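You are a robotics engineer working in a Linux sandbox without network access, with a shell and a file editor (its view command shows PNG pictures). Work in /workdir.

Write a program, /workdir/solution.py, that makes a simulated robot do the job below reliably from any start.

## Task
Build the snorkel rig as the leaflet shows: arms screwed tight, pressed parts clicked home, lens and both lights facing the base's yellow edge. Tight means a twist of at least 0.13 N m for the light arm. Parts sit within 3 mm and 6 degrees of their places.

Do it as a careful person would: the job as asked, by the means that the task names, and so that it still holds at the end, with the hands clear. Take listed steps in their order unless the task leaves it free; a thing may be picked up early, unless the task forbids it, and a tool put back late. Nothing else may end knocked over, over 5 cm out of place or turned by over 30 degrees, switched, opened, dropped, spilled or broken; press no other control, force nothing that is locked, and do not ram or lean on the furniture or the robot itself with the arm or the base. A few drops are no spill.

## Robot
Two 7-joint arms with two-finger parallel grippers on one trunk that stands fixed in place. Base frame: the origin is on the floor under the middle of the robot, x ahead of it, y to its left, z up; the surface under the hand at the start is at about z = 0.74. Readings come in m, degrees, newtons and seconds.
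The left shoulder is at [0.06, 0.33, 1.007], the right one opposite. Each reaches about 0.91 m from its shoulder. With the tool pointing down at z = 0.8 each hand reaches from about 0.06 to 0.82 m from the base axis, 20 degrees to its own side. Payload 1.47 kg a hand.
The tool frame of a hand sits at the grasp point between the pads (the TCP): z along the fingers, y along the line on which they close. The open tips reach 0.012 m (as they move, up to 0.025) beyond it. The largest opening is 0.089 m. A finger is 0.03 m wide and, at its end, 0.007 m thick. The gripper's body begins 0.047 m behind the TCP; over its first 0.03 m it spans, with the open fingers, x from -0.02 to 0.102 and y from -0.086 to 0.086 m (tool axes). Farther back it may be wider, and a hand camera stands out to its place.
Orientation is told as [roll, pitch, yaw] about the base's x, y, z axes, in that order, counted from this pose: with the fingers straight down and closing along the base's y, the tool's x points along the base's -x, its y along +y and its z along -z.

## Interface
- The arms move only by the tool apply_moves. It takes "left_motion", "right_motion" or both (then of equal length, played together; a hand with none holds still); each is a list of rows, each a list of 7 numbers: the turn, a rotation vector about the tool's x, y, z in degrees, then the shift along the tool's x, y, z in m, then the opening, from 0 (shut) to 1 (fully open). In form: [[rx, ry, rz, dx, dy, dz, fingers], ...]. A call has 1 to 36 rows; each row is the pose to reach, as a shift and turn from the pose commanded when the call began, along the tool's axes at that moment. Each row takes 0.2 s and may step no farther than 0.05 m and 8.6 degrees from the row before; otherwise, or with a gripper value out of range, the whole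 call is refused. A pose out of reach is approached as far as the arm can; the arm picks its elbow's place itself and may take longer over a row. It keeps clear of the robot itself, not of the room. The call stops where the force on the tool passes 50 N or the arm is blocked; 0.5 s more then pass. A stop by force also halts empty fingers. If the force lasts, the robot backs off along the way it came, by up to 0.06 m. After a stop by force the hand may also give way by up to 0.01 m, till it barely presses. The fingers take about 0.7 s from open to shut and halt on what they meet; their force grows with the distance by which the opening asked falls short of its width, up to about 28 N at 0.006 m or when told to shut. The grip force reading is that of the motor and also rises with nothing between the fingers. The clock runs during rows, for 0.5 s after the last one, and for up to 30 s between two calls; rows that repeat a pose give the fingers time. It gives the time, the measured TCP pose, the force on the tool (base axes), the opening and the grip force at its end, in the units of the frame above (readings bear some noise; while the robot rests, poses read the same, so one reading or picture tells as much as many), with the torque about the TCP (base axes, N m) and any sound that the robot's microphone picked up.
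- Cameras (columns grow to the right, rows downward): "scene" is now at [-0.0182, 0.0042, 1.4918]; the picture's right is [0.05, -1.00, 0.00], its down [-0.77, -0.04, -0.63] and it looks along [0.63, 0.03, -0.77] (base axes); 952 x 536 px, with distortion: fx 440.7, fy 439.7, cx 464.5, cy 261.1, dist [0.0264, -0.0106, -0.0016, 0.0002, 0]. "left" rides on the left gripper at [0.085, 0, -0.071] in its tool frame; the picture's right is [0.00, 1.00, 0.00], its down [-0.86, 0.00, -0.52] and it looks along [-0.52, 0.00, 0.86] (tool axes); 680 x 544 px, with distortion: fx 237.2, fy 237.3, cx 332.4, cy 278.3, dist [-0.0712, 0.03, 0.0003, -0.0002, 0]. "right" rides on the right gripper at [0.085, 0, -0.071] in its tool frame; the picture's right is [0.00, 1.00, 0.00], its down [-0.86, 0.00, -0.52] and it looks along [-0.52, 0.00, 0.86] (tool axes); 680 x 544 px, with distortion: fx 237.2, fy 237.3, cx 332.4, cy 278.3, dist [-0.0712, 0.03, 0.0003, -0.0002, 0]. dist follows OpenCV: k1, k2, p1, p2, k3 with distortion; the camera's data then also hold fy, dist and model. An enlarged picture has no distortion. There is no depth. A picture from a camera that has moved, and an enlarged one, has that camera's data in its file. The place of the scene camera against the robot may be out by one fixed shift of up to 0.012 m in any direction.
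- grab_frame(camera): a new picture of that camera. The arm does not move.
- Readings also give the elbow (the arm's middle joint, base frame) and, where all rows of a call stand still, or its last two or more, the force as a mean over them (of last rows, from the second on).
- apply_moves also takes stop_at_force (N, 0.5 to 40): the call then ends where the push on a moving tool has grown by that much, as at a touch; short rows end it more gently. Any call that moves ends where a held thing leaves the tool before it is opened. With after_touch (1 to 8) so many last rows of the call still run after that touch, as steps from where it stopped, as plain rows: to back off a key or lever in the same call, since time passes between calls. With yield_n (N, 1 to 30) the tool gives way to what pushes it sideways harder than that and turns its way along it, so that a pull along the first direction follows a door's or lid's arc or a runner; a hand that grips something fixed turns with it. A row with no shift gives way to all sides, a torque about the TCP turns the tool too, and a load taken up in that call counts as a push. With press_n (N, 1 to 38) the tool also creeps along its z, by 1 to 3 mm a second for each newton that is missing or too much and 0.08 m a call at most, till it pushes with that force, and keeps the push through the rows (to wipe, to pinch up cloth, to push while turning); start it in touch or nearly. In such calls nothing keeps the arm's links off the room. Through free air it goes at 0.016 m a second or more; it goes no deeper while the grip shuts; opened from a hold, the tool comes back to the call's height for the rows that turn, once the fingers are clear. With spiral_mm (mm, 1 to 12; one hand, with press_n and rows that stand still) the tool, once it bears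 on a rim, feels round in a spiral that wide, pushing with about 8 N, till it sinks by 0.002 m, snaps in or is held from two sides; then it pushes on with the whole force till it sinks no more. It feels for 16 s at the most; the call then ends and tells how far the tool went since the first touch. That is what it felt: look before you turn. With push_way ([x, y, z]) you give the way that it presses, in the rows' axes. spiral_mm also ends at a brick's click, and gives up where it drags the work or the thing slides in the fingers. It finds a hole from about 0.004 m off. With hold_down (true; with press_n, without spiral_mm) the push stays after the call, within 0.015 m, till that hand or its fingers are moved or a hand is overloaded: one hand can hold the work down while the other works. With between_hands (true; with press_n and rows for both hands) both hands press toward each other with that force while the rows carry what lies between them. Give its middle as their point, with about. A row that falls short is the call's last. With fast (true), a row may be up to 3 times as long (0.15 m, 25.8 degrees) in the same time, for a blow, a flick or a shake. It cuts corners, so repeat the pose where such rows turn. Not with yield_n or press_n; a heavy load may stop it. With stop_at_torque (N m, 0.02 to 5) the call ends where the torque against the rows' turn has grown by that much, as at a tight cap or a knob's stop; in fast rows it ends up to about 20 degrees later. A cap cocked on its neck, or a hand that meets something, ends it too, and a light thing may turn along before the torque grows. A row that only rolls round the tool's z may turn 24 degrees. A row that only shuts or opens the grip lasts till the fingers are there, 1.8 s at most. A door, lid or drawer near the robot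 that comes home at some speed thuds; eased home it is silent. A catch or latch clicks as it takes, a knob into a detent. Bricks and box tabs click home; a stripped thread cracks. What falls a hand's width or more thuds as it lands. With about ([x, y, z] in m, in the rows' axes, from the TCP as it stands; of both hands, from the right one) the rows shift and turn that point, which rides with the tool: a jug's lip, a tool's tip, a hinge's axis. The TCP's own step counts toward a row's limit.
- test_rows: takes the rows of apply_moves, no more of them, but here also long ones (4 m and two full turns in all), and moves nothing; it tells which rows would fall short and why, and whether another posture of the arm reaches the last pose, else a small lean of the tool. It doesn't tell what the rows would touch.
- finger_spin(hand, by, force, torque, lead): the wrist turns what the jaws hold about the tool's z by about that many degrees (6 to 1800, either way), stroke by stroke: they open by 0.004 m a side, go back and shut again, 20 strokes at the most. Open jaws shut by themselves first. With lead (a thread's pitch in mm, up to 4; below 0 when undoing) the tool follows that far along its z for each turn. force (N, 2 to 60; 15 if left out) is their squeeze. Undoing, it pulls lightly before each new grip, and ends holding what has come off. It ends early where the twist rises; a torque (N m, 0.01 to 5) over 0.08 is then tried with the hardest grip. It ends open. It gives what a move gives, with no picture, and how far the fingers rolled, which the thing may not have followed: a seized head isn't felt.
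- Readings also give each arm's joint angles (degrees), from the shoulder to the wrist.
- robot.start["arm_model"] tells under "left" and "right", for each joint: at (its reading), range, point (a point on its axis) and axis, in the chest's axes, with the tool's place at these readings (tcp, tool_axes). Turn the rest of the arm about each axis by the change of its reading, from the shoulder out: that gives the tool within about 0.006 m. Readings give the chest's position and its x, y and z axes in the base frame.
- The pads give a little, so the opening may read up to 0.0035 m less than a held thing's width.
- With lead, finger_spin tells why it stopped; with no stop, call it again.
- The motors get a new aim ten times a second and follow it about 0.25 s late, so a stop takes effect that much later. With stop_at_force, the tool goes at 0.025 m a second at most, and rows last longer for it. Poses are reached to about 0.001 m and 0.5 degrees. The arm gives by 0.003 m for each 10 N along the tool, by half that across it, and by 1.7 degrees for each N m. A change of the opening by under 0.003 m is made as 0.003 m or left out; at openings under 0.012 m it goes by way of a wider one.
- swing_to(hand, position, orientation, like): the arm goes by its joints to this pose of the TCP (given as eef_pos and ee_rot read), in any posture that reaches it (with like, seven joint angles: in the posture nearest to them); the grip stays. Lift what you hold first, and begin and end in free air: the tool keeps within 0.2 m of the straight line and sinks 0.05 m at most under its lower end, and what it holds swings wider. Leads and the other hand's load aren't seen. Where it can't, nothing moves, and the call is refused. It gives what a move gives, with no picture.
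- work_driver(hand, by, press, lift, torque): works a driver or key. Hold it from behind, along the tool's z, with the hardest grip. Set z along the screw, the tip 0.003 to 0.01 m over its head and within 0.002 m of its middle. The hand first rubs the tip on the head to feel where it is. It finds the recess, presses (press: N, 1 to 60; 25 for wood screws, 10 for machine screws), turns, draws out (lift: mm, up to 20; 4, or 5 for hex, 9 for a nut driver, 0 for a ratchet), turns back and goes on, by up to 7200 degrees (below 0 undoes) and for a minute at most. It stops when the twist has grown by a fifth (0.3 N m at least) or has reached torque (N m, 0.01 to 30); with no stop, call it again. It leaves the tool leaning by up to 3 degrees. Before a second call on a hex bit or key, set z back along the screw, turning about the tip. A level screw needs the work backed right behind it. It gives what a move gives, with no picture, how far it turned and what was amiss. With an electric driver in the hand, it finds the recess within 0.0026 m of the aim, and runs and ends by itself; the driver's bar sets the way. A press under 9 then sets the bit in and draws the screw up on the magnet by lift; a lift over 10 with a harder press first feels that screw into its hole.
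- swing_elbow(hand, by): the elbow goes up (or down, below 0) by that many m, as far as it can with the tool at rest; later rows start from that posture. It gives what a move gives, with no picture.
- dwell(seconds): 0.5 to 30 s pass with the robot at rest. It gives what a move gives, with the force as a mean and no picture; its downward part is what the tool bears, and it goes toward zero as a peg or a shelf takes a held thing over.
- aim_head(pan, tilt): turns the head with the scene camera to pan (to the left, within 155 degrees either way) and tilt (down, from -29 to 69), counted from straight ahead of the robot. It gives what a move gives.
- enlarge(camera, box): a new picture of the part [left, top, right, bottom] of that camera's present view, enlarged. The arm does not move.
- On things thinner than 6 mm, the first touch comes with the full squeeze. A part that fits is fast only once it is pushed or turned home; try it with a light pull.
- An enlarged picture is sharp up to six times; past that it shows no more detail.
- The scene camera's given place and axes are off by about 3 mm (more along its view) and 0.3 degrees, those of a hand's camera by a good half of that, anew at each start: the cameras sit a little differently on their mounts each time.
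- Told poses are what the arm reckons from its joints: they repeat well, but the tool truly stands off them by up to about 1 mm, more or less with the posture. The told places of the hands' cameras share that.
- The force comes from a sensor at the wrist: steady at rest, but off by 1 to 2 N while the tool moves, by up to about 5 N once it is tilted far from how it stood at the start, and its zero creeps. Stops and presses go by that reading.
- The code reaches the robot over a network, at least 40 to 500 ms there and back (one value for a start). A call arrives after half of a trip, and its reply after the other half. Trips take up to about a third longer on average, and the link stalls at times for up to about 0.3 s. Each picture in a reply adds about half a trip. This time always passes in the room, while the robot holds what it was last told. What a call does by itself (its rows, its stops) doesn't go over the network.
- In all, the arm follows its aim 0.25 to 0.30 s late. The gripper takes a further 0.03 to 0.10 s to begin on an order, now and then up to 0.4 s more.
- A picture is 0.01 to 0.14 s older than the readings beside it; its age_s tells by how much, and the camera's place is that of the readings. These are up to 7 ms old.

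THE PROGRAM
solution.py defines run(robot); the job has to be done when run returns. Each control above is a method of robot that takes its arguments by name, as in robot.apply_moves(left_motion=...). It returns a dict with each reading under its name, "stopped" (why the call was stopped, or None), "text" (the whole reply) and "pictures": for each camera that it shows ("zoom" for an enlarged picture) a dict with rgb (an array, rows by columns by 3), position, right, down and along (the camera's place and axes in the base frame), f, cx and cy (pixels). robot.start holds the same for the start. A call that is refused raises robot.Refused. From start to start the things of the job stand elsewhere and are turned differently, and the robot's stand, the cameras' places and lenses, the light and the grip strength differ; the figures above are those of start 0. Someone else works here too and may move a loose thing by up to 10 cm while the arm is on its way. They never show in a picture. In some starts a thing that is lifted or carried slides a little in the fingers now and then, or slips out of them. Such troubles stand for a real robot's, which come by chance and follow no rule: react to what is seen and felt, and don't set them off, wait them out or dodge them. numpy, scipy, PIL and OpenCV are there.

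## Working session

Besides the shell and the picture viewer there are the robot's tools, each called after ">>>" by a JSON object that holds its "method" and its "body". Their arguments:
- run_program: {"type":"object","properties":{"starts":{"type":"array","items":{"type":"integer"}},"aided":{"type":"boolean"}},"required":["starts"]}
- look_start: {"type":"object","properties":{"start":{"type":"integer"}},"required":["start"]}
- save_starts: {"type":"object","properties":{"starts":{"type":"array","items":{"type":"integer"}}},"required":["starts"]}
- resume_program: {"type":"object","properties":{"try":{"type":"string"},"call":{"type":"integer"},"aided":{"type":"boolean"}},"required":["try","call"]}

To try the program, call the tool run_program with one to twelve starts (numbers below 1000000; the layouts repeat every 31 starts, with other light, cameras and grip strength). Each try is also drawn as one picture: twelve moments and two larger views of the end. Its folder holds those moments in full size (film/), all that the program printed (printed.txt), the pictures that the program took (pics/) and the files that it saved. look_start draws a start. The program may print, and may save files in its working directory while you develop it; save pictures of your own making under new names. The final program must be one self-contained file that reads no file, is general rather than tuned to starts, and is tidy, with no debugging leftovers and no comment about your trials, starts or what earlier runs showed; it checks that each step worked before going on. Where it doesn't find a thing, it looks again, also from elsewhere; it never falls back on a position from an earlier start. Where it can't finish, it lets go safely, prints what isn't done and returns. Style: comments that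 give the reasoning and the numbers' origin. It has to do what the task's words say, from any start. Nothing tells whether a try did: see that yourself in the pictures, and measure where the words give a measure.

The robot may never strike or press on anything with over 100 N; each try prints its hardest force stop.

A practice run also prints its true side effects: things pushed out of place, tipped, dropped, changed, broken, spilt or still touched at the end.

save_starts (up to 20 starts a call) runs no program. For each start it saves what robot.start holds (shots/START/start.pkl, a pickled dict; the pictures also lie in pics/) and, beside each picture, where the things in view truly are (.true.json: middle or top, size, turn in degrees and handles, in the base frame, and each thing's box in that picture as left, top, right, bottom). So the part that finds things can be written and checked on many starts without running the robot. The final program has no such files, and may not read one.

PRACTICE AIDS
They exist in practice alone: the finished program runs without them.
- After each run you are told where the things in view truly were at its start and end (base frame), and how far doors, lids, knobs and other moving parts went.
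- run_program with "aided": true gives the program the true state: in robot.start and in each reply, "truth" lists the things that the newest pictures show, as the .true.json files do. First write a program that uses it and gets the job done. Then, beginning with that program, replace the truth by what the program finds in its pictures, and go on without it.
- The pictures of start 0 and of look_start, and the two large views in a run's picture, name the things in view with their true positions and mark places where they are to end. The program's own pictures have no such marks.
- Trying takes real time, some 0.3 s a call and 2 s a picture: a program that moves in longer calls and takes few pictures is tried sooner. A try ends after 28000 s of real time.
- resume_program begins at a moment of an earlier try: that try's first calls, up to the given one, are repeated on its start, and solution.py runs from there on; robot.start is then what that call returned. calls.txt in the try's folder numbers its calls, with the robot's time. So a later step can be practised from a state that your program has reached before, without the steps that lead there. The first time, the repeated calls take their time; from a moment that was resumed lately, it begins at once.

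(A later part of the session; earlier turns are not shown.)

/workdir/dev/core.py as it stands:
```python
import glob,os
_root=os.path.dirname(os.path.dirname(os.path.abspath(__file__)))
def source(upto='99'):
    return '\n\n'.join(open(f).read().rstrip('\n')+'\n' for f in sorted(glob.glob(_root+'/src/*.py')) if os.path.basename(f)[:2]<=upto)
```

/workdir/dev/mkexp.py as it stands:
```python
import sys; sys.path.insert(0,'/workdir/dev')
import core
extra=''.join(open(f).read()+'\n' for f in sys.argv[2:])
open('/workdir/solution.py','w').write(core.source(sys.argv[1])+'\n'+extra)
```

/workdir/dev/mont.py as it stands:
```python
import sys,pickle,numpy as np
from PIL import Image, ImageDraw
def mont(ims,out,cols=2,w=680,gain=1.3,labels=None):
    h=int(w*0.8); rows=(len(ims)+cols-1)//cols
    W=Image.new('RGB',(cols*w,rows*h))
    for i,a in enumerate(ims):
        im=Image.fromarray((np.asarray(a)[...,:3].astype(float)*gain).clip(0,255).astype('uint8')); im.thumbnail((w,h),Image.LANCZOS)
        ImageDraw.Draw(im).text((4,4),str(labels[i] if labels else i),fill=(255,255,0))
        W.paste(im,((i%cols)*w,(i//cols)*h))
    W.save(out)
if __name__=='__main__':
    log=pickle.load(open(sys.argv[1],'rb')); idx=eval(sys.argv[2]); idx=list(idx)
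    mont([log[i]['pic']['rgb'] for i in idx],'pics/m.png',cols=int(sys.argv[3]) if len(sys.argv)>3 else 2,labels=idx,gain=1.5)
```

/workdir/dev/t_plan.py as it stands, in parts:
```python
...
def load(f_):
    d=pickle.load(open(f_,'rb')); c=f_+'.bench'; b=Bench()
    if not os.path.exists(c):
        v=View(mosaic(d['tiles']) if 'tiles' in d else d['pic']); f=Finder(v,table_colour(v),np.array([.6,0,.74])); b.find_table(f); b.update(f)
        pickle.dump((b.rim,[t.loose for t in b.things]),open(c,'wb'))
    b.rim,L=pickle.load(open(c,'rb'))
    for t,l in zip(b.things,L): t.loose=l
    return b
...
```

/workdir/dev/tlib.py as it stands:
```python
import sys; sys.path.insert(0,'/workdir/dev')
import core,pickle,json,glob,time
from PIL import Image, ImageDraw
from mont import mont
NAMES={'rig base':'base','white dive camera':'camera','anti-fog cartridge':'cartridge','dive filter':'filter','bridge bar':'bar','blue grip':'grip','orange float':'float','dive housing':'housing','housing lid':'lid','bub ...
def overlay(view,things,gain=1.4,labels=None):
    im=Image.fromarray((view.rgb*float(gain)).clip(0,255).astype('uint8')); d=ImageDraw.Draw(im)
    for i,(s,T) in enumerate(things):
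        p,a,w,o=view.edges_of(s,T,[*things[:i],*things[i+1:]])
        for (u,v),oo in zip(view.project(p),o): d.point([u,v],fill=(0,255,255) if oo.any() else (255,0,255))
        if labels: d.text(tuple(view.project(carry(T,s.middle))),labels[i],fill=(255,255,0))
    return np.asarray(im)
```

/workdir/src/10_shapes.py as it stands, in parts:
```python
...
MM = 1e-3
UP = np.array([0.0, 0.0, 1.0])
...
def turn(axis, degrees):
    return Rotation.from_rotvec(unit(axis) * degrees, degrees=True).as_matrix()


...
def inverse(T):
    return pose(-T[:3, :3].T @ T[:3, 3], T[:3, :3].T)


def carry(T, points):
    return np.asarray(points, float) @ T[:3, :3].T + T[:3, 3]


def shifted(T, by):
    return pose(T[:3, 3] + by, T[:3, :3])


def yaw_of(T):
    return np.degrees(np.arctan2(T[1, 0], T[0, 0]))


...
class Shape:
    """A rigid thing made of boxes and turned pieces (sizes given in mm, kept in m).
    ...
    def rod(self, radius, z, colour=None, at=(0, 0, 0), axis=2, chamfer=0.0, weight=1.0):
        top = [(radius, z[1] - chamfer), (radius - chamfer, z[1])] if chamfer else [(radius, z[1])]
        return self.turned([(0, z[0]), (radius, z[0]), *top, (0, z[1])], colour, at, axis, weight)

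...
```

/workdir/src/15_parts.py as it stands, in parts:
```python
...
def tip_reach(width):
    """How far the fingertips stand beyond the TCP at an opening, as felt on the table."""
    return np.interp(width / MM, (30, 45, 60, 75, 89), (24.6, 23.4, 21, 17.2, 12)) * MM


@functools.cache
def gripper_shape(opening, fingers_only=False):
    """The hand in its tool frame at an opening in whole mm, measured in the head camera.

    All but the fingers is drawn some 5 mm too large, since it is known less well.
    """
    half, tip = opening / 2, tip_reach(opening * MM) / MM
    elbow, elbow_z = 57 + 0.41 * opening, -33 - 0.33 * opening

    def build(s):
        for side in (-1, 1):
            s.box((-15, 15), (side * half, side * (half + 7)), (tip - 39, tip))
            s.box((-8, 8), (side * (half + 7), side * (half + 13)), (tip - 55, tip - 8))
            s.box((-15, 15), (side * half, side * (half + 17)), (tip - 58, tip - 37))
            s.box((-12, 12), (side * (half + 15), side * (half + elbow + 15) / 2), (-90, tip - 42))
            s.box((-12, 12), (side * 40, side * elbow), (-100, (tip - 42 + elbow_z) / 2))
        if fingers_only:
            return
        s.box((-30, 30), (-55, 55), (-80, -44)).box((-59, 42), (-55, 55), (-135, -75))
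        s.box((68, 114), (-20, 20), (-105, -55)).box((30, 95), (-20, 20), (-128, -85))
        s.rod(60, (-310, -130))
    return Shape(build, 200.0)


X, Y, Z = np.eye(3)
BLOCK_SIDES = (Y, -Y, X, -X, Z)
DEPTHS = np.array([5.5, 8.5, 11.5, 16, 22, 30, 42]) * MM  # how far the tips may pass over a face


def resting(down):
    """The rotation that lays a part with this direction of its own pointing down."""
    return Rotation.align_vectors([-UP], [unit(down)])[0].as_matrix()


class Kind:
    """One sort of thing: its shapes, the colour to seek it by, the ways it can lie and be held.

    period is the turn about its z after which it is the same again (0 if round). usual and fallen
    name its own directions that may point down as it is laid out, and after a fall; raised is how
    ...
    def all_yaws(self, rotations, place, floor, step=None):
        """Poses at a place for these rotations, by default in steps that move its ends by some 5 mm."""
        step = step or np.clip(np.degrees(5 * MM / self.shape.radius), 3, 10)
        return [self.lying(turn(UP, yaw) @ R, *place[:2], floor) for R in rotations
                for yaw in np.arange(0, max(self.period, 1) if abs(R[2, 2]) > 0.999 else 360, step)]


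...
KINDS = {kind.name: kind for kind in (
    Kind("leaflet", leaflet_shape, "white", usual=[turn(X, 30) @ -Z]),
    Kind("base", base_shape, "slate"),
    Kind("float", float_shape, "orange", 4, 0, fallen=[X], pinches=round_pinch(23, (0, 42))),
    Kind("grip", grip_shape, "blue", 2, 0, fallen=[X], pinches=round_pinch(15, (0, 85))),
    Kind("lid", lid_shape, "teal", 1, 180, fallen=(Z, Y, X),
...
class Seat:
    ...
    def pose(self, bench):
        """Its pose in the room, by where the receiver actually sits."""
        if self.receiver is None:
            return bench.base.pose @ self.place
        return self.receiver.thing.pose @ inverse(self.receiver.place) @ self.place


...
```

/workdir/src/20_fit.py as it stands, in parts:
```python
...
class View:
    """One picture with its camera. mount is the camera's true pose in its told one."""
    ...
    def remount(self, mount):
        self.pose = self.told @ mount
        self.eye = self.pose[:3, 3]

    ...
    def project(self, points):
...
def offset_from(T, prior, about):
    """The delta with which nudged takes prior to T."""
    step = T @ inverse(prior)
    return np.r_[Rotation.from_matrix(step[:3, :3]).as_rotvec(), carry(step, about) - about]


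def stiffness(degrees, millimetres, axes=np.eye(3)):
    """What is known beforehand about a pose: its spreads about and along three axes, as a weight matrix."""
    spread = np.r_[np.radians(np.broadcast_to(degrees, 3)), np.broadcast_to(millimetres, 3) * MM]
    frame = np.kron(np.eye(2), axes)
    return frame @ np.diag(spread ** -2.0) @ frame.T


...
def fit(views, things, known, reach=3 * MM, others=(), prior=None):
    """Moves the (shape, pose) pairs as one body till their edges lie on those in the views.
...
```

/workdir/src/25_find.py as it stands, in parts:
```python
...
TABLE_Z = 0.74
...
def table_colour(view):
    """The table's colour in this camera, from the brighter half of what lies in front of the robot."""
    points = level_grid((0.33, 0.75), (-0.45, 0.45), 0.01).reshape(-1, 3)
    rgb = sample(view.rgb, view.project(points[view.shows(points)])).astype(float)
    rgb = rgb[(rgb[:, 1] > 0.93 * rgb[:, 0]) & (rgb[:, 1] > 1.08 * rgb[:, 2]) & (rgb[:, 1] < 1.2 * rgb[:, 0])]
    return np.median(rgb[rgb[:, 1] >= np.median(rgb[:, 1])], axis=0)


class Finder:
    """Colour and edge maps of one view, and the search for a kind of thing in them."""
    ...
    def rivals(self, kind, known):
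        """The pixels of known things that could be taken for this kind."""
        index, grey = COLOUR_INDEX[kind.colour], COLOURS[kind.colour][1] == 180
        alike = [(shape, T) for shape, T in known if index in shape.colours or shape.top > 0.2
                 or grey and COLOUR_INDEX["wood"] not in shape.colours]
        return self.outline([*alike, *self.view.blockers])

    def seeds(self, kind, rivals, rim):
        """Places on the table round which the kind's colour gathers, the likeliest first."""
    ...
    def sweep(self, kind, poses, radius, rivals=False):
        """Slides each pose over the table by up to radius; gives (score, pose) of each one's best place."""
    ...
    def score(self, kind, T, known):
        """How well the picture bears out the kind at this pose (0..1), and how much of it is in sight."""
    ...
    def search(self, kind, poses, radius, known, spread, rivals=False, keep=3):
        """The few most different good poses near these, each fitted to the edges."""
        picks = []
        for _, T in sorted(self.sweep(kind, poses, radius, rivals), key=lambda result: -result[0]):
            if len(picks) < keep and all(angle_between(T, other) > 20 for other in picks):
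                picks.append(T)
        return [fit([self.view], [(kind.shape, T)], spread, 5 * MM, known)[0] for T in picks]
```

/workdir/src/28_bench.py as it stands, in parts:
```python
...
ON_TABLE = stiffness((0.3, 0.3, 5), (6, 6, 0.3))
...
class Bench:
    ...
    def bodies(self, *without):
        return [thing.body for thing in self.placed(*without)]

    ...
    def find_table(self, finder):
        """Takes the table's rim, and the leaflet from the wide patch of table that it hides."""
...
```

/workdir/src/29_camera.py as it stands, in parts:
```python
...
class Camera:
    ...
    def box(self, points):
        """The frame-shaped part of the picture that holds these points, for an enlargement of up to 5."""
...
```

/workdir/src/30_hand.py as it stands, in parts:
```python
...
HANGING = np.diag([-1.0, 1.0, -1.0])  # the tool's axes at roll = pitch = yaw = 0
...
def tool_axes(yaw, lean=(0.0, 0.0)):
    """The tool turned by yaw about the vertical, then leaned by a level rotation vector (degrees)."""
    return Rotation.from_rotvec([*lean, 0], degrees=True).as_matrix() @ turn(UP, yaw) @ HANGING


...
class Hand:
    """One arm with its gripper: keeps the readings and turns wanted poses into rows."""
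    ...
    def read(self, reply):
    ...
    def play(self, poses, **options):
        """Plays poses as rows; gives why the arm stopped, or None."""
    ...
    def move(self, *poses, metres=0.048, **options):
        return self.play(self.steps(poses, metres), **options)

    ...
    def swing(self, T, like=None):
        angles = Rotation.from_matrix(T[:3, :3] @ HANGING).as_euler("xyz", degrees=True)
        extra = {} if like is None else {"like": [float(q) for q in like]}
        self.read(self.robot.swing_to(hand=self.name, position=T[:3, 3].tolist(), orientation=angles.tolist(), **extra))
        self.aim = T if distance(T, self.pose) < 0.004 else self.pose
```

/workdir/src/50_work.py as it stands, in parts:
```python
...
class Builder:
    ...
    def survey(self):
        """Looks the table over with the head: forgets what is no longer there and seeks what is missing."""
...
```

>>> {"method": "run_program", "body": {"starts": [1], "aided": true}}

```text
start 1: the program ran to its end; ended at 224 s after 167 calls; force stops 0; side effects: none; picture: runs/011_start1/film.png
truly, at the start (base frame, m): rig base middle [0.547, -0.07, 0.797], turned -90.0 degrees; white dive camera middle [0.378, -0.163, 0.766], turned -53.0 degrees; anti-fog cartridge middle [0.447, -0.514, 0.766], turned -69.0 degrees; dive filter middle [0.626, -0.331, 0.78], turned -84.0 degrees; bridge bar middle [0.66, -0.045, 0.759], turned -108.0 degrees; blue grip middle [0.687, 0.133, 0.782], turned 78.0 degrees; orange float middle [0.797, 0.161, 0.761], turned -73.0 degrees; orange float middle [0.43, -0.021, 0.761], turned 152.0 degrees; blue grip middle [0.429, 0.085, 0.782], turned 15.0 degrees; orange float middle [0.675, -0.489, 0.761], turned 4.0 degrees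; orange float middle [0.615, -0.414, 0.761], turned 152.0 degrees; dive housing middle [0.465, -0.323, 0.761], turned 125.0 degrees; housing lid middle [0.718, -0.256, 0.753], turned 87.0 degrees; bubble level middle [0.542, -0.505, 0.748], turned -178.0 degrees; light arm middle [0.638, 0.313, 0.809], turned -104.0 degrees; dive light middle [0.544, 0.379, 0.765], turned 109.0 degrees
truly, at the end (base frame, m): rig base middle [0.547, -0.07, 0.797], turned -90.0 degrees; white dive camera middle [0.378, -0.163, 0.766], turned -53.0 degrees; anti-fog cartridge middle [0.447, -0.514, 0.766], turned -69.0 degrees; dive filter middle [0.626, -0.331, 0.78], turned -84.0 degrees; bridge bar middle [0.66, -0.045, 0.759], turned -108.0 degrees; blue grip middle [0.687, 0.133, 0.782], turned 78.0 degrees; orange float middle [0.797, 0.161, 0.761], turned -73.0 degrees; orange float middle [0.43, -0.021, 0.761], turned 152.0 degrees; blue grip middle [0.429, 0.085, 0.782], turned 15.0 degrees; orange float middle [0.675, -0.489, 0.761], turned 4.0 degrees; orange float middle [0.615, -0.414, 0.761], turned 152.0 degrees; dive housing middle [0.465, -0.323, 0.761], turned 125.0 degrees; housing lid middle [0.718, -0.256, 0.753], turned 87.0 degrees; bubble level middle [0.542, -0.505, 0.748], turned -178.0 degrees; light arm middle [0.638, 0.313, 0.809], turned -104.0 degrees; dive light middle [0.544, 0.379, 0.765], turned 109.0 degrees
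```

```bash
cd /workdir && cut -c1-200 runs/011_start1/log.txt
```

```text
(0.55, -0.05, 0.97) down8 [ 0.2 -0.1 -0.4 -0.7  0.2  0.1  0.9  0.2 -0.3] [-0.1 -0.4 -0.1 -0.2  0.8 -0.5  0.4 -0.5 -0.5] [-0.1 -0.1  0.5 -0.4 -0.2  0.3  0.5 -0.3  0.3]
(0.55, -0.05, 0.97) down8slow [ 0.1  0.1  0.1  0.2  0.2  0.  -0.1 -0.3 -0.2] [ 0.1 -0.8 -0.5 -0.3  1.1 -0.4  0.2 -0.5 -0.2] [-0.2 -0.3  0.   0.1 -0.1  0.4 -0.1  0.8  0.7]
(0.55, -0.05, 0.97) down3 [ 0.3 -0.1 -0.2 -0.7  0.1  0.1  0.8  0.2  0. ] [-0.1  0.2 -0.4 -0.1  0.2  0.   0.  -0.2  0. ] [-0.1  0.1 -0.2  0.   0.1  0.1 -0.4 -0.   0.3]
(0.55, -0.05, 0.97) guard [-0.2 -0.1 -0.2  0.1  0.1 -0.4  0.   0.  -0.1] [-0.1  0.3  0.1 -0.3 -0.1 -0.8 -0.4 -0.4 -0.5] [-0.1 -0.   0.2  0.3  0.1 -0.2  0.2 -0.1 -0.4]
(0.42, -0.3, 0.95) down8 [-0.1  0.   0.3 -0.1 -0.1  0.1  0.2  0.   0. ] [-0.3  0.2  0.1  0.1  0.1 -0.3 -0.4  0.2  0. ] [ 0.3  0.3  0.3 -0.3 -0.  -0.1  0.2 -0.2  0.2]
(0.42, -0.3, 0.95) down8slow [ 0.1  0.   0.3 -0.4 -0.3 -0.4  0.8  0.9 -0.7] [ 0.3  0.4  0.  -0.6  0.4 -0.2  0.2 -0.2 -0.6] [ 0.2  0.1 -0.1  0.2 -0.  -0.2 -0.2 -0.1 -0.3]
(0.42, -0.3, 0.95) down3 [-0.3  0.3  0.1  0.1  0.1  0.2  0.3  0.1 -0.7] [ 0.   0.2  0.3  0.1  0.2  0.4 -0.1 -0.6  0.3] [-0.2  0.6  0.2  0.1 -0.4 -0.6  0.4 -0.2  0. ]
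(0.42, -0.3, 0.95) guard [ 0.2  0.1  0.4 -0.2 -0.3 -0.5 -0.7  0.3 -0.3] [ 0.3 -0.1  0.1 -0.1  0.6 -0.5 -0.3 -0.1 -0.3] [ 0.4  0.6 -0.5 -0.7 -0.6  0.   0.3 -0.3 -0.1]
(0.66, -0.1, 0.97) down8 [-0.4 -0.2 -0.2  0.7 -0.3  0.1 -0.5 -0.1 -0.1] [-0.  -0.2  0.3  0.2 -0.4  0.1 -0.1  0.6  0. ] [ 0.3  0.1  0.   0.2 -0.1  0.5  0.3 -0.3  0.2]
(0.66, -0.1, 0.97) down8slow [-0.1  0.4 -1.  -0.  -0.5  0.1  0.2 -0.2 -0.2] [ 0.4 -0.   0.4 -0.4  0.4  0.1  0.2 -0.6  0. ] [ 0.2 -0.  -0.2  0.1  0.1  0.1 -0.4  0.4 -0.5]
(0.66, -0.1, 0.97) down3 [ 0.5  0.1 -0.1 -1.  -0.1 -0.1  0.8 -0.2 -0.1] [-0.   0.5  0.   0.2 -0.9 -0.1  0.2  0.5  0. ] [ 0.   0.2  0.6  0.   0.3  0.6 -0.3 -0.5  0. ]
(0.66, -0.1, 0.97) guard [ 0.   0.1 -0.5 -0.2  0.1 -0.1  0.8 -0.1  0.3] [-0.  -0.1 -0.6  0.2 -0.  -0.1 -0.6  0.6  0. ] [ 0.   0.6  0.1 -0.2 -0.4 -0.3  0.4  0.4 -0.4]
0 0.8 0.768 0.6333 every row is in reach
0 0.8 0.772 0.6373 every row is in reach
0 0.8 0.776 0.6412 every row is in reach
0 0.8 0.78 0.6452 every row is in reach
0 0.8 0.784 0.6492 every row is in reach
0 0.8 0.788 0.6532 right hand would fall short: row 1 (row 1: the arm is stretched; short by 0.005 m and 0.0 degrees; no clear posture reaches the last pose from here; i
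0 1.0 0.72 0.6314 every row is in reach
0 1.0 0.724 0.6351 every row is in reach
0 1.0 0.728 0.6388 every row is in reach
0 1.0 0.732 0.6425 every row is in reach
0 1.0 0.736 0.6462 every row is in reach
0 1.0 0.74 0.6499 every row is in reach
0 1.0 0.744 0.6537 right hand would fall short: row 1 (row 1: the arm is stretched; short by 0.006 m and 0.0 degrees; no clear posture reaches the last pose from here; i
30 0.8 0.88 0.6314 every row is in reach
30 0.8 0.884 0.6354 every row is in reach
30 0.8 0.888 0.6394 every row is in reach
30 0.8 0.892 0.6434 every row is in reach
30 0.8 0.896 0.6474 every row is in reach
30 0.8 0.9 0.6514 every row is in reach
30 0.8 0.904 0.6554 right hand would fall short: row 1 (row 1: the arm is stretched; short by 0.009 m and 0.0 degrees; no clear posture reaches the last pose from here)
30 1.0 0.86 0.6336 every row is in reach
30 1.0 0.864 0.6375 every row is in reach
30 1.0 0.868 0.6413 every row is in reach
30 1.0 0.872 0.6452 every row is in reach
30 1.0 0.876 0.649 every row is in reach
30 1.0 0.88 0.6529 right hand would fall short: row 1 (row 1: the arm is stretched; short by 0.006 m and 0.0 degrees; no clear posture reaches the last pose from here; i
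```

```bash
cd /workdir && cat > dev/exp3.py <<'E'
def run(robot):
    np.set_printoptions(suppress=True,linewidth=200,precision=1)
    L=open('log.txt','w'); say=lambda *a:print(*a,file=L,flush=True)
    hands=[Hand(robot,n) for n in('left','right')]
    h=hands[1]; h.swing(h.home,(0,-25,-35,135,-15,90,0)); rng=np.random.default_rng(0)
    def m(T): return (h.pose[:3,3]-T[:3,3])*1e3
    def cam(T):
        v=View(robot.enlarge(camera='right',box=[200,200,336,309])['pictures']['zoom']); P=v.told@inverse(h.camera.on_tool); return (P[:3,3]-T[:3,3])*1e3
    for k in range(6):
        T=pose((rng.uniform(.45,.65),rng.uniform(-.3,0),.97),tool_axes(rng.uniform(90,270))) if k%2==0 else shifted(T,-.01*UP)
        h.move(T); o=['move',m(T),'cam',cam(T),cam(T)]
        for i in range(2): h.read(robot.dwell(seconds=.5)); o+=['dw',m(T)]
        for i in range(3): h.play([h.aim]); o+=['null',m(T)]
        h.play([h.aim]*5); o+=['null5',m(T),'cam',cam(T)]
        say(*o)
E
python3 dev/mkexp.py 40 dev/exp3.py
```

```text
(no output)
```

>>> {"method": "run_program", "body": {"starts": [1], "aided": true}}

```text
start 1: the program ran to its end; ended at 71 s after 61 calls; force stops 0; side effects: none; picture: runs/012_start1/film.png
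truly, at the start (base frame, m): rig base middle [0.547, -0.07, 0.797], turned -90.0 degrees; white dive camera middle [0.378, -0.163, 0.766], turned -53.0 degrees; anti-fog cartridge middle [0.447, -0.514, 0.766], turned -69.0 degrees; dive filter middle [0.626, -0.331, 0.78], turned -84.0 degrees; bridge bar middle [0.66, -0.045, 0.759], turned -108.0 degrees; blue grip middle [0.687, 0.133, 0.782], turned 78.0 degrees; orange float middle [0.797, 0.161, 0.761], turned -73.0 degrees; orange float middle [0.43, -0.021, 0.761], turned 152.0 degrees; blue grip middle [0.429, 0.085, 0.782], turned 15.0 degrees; orange float middle [0.675, -0.489, 0.761], turned 4.0 degrees; orange float middle [0.615, -0.414, 0.761], turned 152.0 degrees; dive housing middle [0.465, -0.323, 0.761], turned 125.0 degrees; housing lid middle [0.718, -0.256, 0.753], turned 87.0 degrees; bubble level middle [0.542, -0.505, 0.748], turned -178.0 degrees; light arm middle [0.638, 0.313, 0.809], turned -104.0 degrees; dive light middle [0.544, 0.379, 0.765], turned 109.0 degrees
truly, at the end (base frame, m): rig base middle [0.547, -0.07, 0.797], turned -90.0 degrees; white dive camera middle [0.378, -0.163, 0.766], turned -53.0 degrees; anti-fog cartridge middle [0.447, -0.514, 0.766], turned -69.0 degrees; dive filter middle [0.626, -0.331, 0.78], turned -84.0 degrees; bridge bar middle [0.66, -0.045, 0.759], turned -108.0 degrees; blue grip middle [0.687, 0.133, 0.782], turned 78.0 degrees; orange float middle [0.797, 0.161, 0.761], turned -73.0 degrees; orange float middle [0.43, -0.021, 0.761], turned 152.0 degrees; blue grip middle [0.429, 0.085, 0.782], turned 15.0 degrees; orange float middle [0.675, -0.489, 0.761], turned 4.0 degrees; orange float middle [0.615, -0.414, 0.761], turned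 152.0 degrees; dive housing middle [0.465, -0.323, 0.761], turned 125.0 degrees; housing lid middle [0.718, -0.256, 0.753], turned 87.0 degrees; bubble level middle [0.542, -0.505, 0.748], turned -178.0 degrees; light arm middle [0.638, 0.313, 0.809], turned -104.0 degrees; dive light middle [0.544, 0.379, 0.765], turned 109.0 degrees
```

```bash
cd /workdir && cut -c1-300 runs/012_start1/log.txt
```

```text
move [ 0.8  0.7 -0.2] cam [ 1.1 -0.5  0.2] [ 0.9 -0.7  0.2] dw [ 0.5  0.4 -0.3] dw [ 0.5  0.4 -0.3] null [ 0.5  0.4 -0.3] null [ 0.5  0.4 -0.3] null [ 0.5  0.4 -0.3] null5 [ 0.5  0.4 -0.3] cam [ 0.9 -0.7  0.2]
move [ 0.   0.5 -0.2] cam [ 0.9 -0.8 -0.3] [ 0.8 -0.8 -0.2] dw [ 0.   0.4 -0.3] dw [ 0.   0.4 -0.3] null [-0.1  0.4 -0.3] null [-0.1  0.4 -0.3] null [-0.1  0.4 -0.3] null5 [-0.1  0.4 -0.3] cam [ 0.8 -0.8 -0.2]
move [ 0.1 -0.2 -0.3] cam [1.7 0.8 0.2] [1.8 0.8 0.2] dw [ 0.3  0.  -0.2] dw [ 0.3  0.  -0.2] null [ 0.3  0.  -0.2] null [ 0.3  0.  -0.2] null [ 0.3  0.  -0.2] null5 [ 0.3  0.  -0.2] cam [1.8 0.7 0.1]
move [-0.1  0.3  0.5] cam [ 1.7  0.5 -0.1] [ 1.6  0.5 -0.1] dw [ 0.1 -0.2  0.3] dw [ 0.1 -0.2  0.3] null [ 0.1 -0.2  0.3] null [ 0.1 -0.2  0.3] null [ 0.1 -0.2  0.2] null5 [ 0.1 -0.2  0.3] cam [ 1.6  0.5 -0. ]
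move [0.2 0.1 0.1] cam [ 2.1 -0.1  0.3] [ 2.  -0.2  0.2] dw [-0.  -0.1  0.1] dw [-0.  -0.1  0.1] null [-0.  -0.1  0.1] null [-0.  -0.1  0.1] null [-0.  -0.2  0.1] null5 [-0.  -0.1  0.1] cam [ 1.9 -0.2  0.2]
move [0.1 0.1 0.5] cam [ 1.8 -0.2 -0. ] [ 1.8 -0.2  0.2] dw [-0.  -0.   0.3] dw [-0.  -0.   0.3] null [-0.  -0.   0.3] null [-0.  -0.   0.3] null [-0.  -0.   0.3] null5 [-0.  -0.   0.3] cam [ 1.8 -0.2  0.2]
```

```bash
cd /workdir && python3 - <<'E'
p='src/15_parts.py'; s=open(p).read()
old=s[s.index("@functools.cache\ndef gripper_shape"):s.index("X, Y, Z = np.eye(3)")]
new='''@functools.cache
def finger_shape(opening):
    """Both fingers in the tool frame at an opening in whole mm, as the hand cameras show them on average:
    pad, plate and rib, whose edges are exact, and the links behind them, which only hide things."""
    half, tip = opening / 2, tip_reach(opening * MM) / MM - 1.4

    def build(s):
        for side in (-1, 1):
            s.box((-14.5, 14.8), (side * half, side * (half + 2.6)), (tip - 36, tip + 0.1), None, 0.3)
            s.box((-14.7, 15.3), (side * (half + 2.4), side * (half + 7.6)), (tip - 39, tip - 0.1), None, 0.5)
            s.box((-8, 8.2), (side * (half + 7), side * (half + 13.7)), (tip - 39, tip - 6), None, 0.3)
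            s.box((-15, 15), (side * (half + 2), side * (half + 40)), (tip - 70, tip - 32), weight=0)
    return Shape(build, 1.0)


@functools.cache
def gripper_shape(opening):
    """The room that a hand takes up in its tool frame at an opening in whole mm, measured in the head camera.

    All but the fingers is drawn some 5 mm too large, since it is known less well.
    """
    half, tip = opening / 2, tip_reach(opening * MM) / MM
    elbow, elbow_z = 57 + 0.41 * opening, -33 - 0.33 * opening

    def build(s):
        for side in (-1, 1):
            s.box((-15, 15), (side * half, side * (half + 7.5)), (tip - 39, tip))
            s.box((-8, 8), (side * (half + 7), side * (half + 13.5)), (tip - 55, tip - 8))
            s.box((-15, 15), (side * half, side * (half + 17)), (tip - 58, tip - 37))
            s.box((-12, 12), (side * (half + 15), side * (half + elbow + 15) / 2), (-90, tip - 42))
            s.box((-12, 12), (side * 40, side * elbow), (-100, (tip - 42 + elbow_z) / 2))
        s.box((-30, 30), (-55, 55), (-80, -44)).box((-59, 42), (-55, 55), (-135, -75))
        s.box((68, 114), (-20, 20), (-105, -55)).box((30, 95), (-20, 20), (-128, -85))
        s.rod(60, (-310, -130))
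    return Shape(build, 200.0)


'''
s=s.replace(old,new); open(p,'w').write(s)
E
cat > dev/t_cal.py <<'E'
exec(open('/workdir/dev/tlib.py').read()); exec(core.source('40'))
np.set_printoptions(suppress=True,linewidth=200,precision=1)
c,s_=np.cos(np.radians(31.15)),np.sin(np.radians(31.15))
NOM=pose((.085,0,-.071),np.array([[0,1,0],[-c,0,-s_],[-s_,0,c]]).T)
def cal(pic):
    v=View(pic); v.told=NOM; v.remount(np.eye(4))
    T,met=fit([v],[(finger_shape(89),np.eye(4))],stiffness(.17,(1.1,1.1,1.8),NOM[:3,:3]),4*MM)
    return inverse(T)@NOM,met
d=pickle.load(open('shots/1/start.pkl','rb')); M={}
for h in('left','right'):
    M[h],met=cal(d['pictures'][h]); x=offset_from(M[h],NOM,NOM[:3,3]); print(h,np.degrees(x[:3]).round(2),x[3:]*1e3,met)
for l in pickle.load(open('runs/006_start1/log.pkl','rb')):
    k=KINDS.get(l['name']); 
    if k is None or k.name=='light': continue
    E=pose(l['pos'],Rotation.from_euler('xyz',l['rot'],degrees=True).as_matrix()@HANGING); v=View(l['pic']); B=v.told@inverse(NOM)
    v.told=B@M[l['hand']]; v.remount(np.eye(4))
    t=min([t for t in l['truth'] if NAMES.get(t['name'])==k.name],key=lambda t:np.linalg.norm(np.array(t['centre'])-l['pos']))
    best=None
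    for a in(0,180):
        R=turn(UP,t['yaw']+a); T=pose(np.array(t['centre'])-R@k.shape.middle,R); r=fit([v],[(k.shape,T)],stiffness((.3,.3,2) if k.name!='bar' else 8,5),4*MM)
        if best is None or r[1]>best[1]: best=r
    e=(carry(best[0],k.shape.middle)-t['centre'])*1e3; dd=(B[:3,3]-E[:3,3])*1e3
    print(k.name,l['hand'][0],'camerr',e,'eeferr',e-dd,'B-E',dd,np.degrees(offset_from(B,E,E[:3,3])[:3]),round(best[1],2))
E
python3 dev/t_cal.py
```

```text
left [-0. -0. -0.] [ 0.3  1.2 -1. ] 0.7100719442390013
right [ 0.1 -0.  -0.1] [-1.8 -0.3  1.7] 0.6883847807744391
housing r camerr [1.1 0.3 0. ] eeferr [ 0.5  0.3 -0.1] B-E [ 0.6 -0.   0.1] [ 0. -0. -0.] 0.8
housing r camerr [1.1 0.3 0.4] eeferr [ 0.   0.1 -0.2] B-E [1.  0.2 0.5] [ 0.1 -0.1 -0. ] 0.82
housing r camerr [0.9 0.1 0.1] eeferr [ 0.3 -0.3 -0.4] B-E [0.6 0.4 0.5] [ 0.  -0.1 -0. ] 0.8
housing r camerr [ 0.9 -0.1  0.3] eeferr [-0.5 -0.7  0.2] B-E [1.4 0.6 0.2] [-0.   0.1 -0. ] 0.8
housing r camerr [0.7 0.4 0.4] eeferr [0.1 0.1 0.1] B-E [0.6 0.3 0.2] [ 0.1 -0.  -0.1] 0.78
camera r camerr [ 1.7 -0.2  1.1] eeferr [0.6 0.1 0.6] B-E [ 1.2 -0.3  0.5] [ 0.1  0.1 -0.1] 0.85
camera r camerr [-1.1 -2.9 -3.5] eeferr [-2.1 -3.  -3.4] B-E [ 0.9  0.1 -0.1] [ 0.1 -0.  -0.1] 0.65
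camera r camerr [1.8 0.2 0.8] eeferr [1.  0.1 0.3] B-E [0.9 0.  0.6] [ 0.2 -0.  -0.1] 0.91
level r camerr [-1.8  0.3 -2.2] eeferr [-2.7  0.6 -2. ] B-E [ 0.9 -0.3 -0.2] [ 0.  0. -0.] 0.75
level r camerr [ 3.2 -1.3 -2.3] eeferr [ 2.6 -1.1 -2.6] B-E [ 0.6 -0.2  0.3] [ 0.   0.1 -0. ] 0.74
filter r camerr [1.  0.2 0.4] eeferr [0.2 0.4 0.2] B-E [ 0.7 -0.2  0.2] [ 0.   0.1 -0.1] 0.61
filter r camerr [-1.7 -6.9 -6.2] eeferr [-2.4 -8.  -6.9] B-E [0.7 1.  0.7] [0.1 0.1 0. ] 0.56
filter r camerr [ 0.6 -0.   0.6] eeferr [-0.1 -0.6  0.4] B-E [0.7 0.5 0.2] [ 0.1  0.1 -0. ] 0.61
lid r camerr [ 0.9 -0.6 -0.5] eeferr [-0.2 -0.4 -1.5] B-E [ 1.1 -0.2  1.1] [-0.   0.  -0.1] 0.76
lid r camerr [ 1.4  0.2 -0.7] eeferr [ 0.2  0.3 -1.3] B-E [ 1.2 -0.1  0.7] [-0.   0.  -0.1] 0.75
float r camerr [ 0.9 -0.4  1.3] eeferr [ 0.3 -0.9  0.9] B-E [0.5 0.5 0.5] [-0.  0. -0.] 0.85
base r camerr [0.5 0.7 0.8] eeferr [-0.5  0.9  0.1] B-E [ 0.9 -0.2  0.7] [ 0.1  0.1 -0.1] 0.66
base r camerr [1.2 0.5 0.7] eeferr [0.2 0.4 0.1] B-E [1.  0.1 0.6] [ 0.   0.1 -0.1] 0.81
base r camerr [ 1.1 -0.3  1.3] eeferr [ 0.2 -0.4  0.5] B-E [0.9 0.1 0.8] [ 0.1  0.  -0.1] 0.64
base r camerr [ 0.6 -0.1  0.8] eeferr [-0.4  0.1  0.2] B-E [ 1.1 -0.2  0.6] [ 0.1  0.1 -0. ] 0.83
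base r camerr [0.9 0.1 1.1] eeferr [-0.   0.4  0.3] B-E [ 0.9 -0.3  0.8] [ 0.   0.1 -0.1] 0.84
bar r camerr [ 1.2 -0.1 -3.3] eeferr [ 0.6 -0.  -3.4] B-E [ 0.6 -0.   0.1] [ 0.   0.1 -0.1] 0.35
arm l camerr [ 0.4  0.7 -0.3] eeferr [-0.2 -0.3 -0.1] B-E [ 0.6  1.  -0.1] [ 0.  0. -0.] 0.76
arm l camerr [ 0.3 -0.   0.2] eeferr [-0.1 -0.4  0.6] B-E [ 0.4  0.4 -0.4] [-0.   0.1 -0.1] 0.74
grip l camerr [ 0.7  0.5 -1. ] eeferr [ 0.1 -0.4 -0.7] B-E [ 0.6  0.8 -0.2] [ 0.  0. -0.] 0.78
```

```bash
cd /workdir && cat > dev/t_dbg.py <<'E'
exec(open('/workdir/dev/tlib.py').read()); exec(core.source('40'))
d=pickle.load(open('runs/010_start1/survey.pkl','rb')); v=View(d['pic']); f=Finder(v,table_colour(v),np.array([.6,0,.74])); b=Bench(); b.find_table(f)
k=KINDS['base']; known=b.bodies(); riv=f.rivals(k,known); ims=[]
for pl in f.seeds(k,riv,b.rim)[:2]:
    r=sorted(f.sweep(k,k.all_yaws(k.usual,pl,TABLE_Z),.6*k.shape.radius,riv),key=lambda r:-r[0]); print([(round(s,2),round(yaw_of(T))) for s,T in r[:8]])
    for T in f.search(k,k.all_yaws(k.usual,pl,TABLE_Z),.6*k.shape.radius,known,ON_TABLE,riv):
        print(T[:3,3],yaw_of(T),f.score(k,T,known)); u,w=v.project(T[:3,3]).astype(int); ims.append(overlay(v,[(k.shape,T)])[w-150:w+100,u-170:u+170])
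mont([np.asarray(Image.fromarray(i).resize((680,500),Image.BICUBIC)) for i in ims[:2]],'pics/m.png',gain=1)
E
python3 dev/t_dbg.py
```

```text
[(np.float64(0.84), -90), (np.float64(0.79), -87), (np.float64(0.79), -93), (np.float64(0.77), 90), (np.float64(0.71), 93), (np.float64(0.7), 87), (np.float64(0.7), -96), (np.float64(0.68), -84)]
[ 0.55057263 -0.06460018  0.74002814] -90.09523036896059 (np.float64(0.7028169034474929), np.float64(1.0))
[ 0.55096714 -0.06464302  0.74004101] 89.91064837486091 (np.float64(0.7375801678608941), np.float64(1.0))
[ 0.56331088 -0.06476938  0.7399982 ] -110.2454653118413 (np.float64(0.3750806613415859), np.float64(1.0))
[(np.float64(0.87), -90), (np.float64(0.8), -93), (np.float64(0.78), -87), (np.float64(0.77), 90), (np.float64(0.73), 87), (np.float64(0.72), -96), (np.float64(0.7), 93), (np.float64(0.69), -84)]
[ 0.55462682 -0.06459394  0.74000507] -90.21190791598967 (np.float64(0.7364676256999456), np.float64(1.0))
[ 0.55092511 -0.06463035  0.74004739] 89.91357338480083 (np.float64(0.7373216323636305), np.float64(1.0))
[ 0.56005576 -0.06388462  0.73999843] -111.79347308675689 (np.float64(0.3547722847857799), np.float64(1.0))
```

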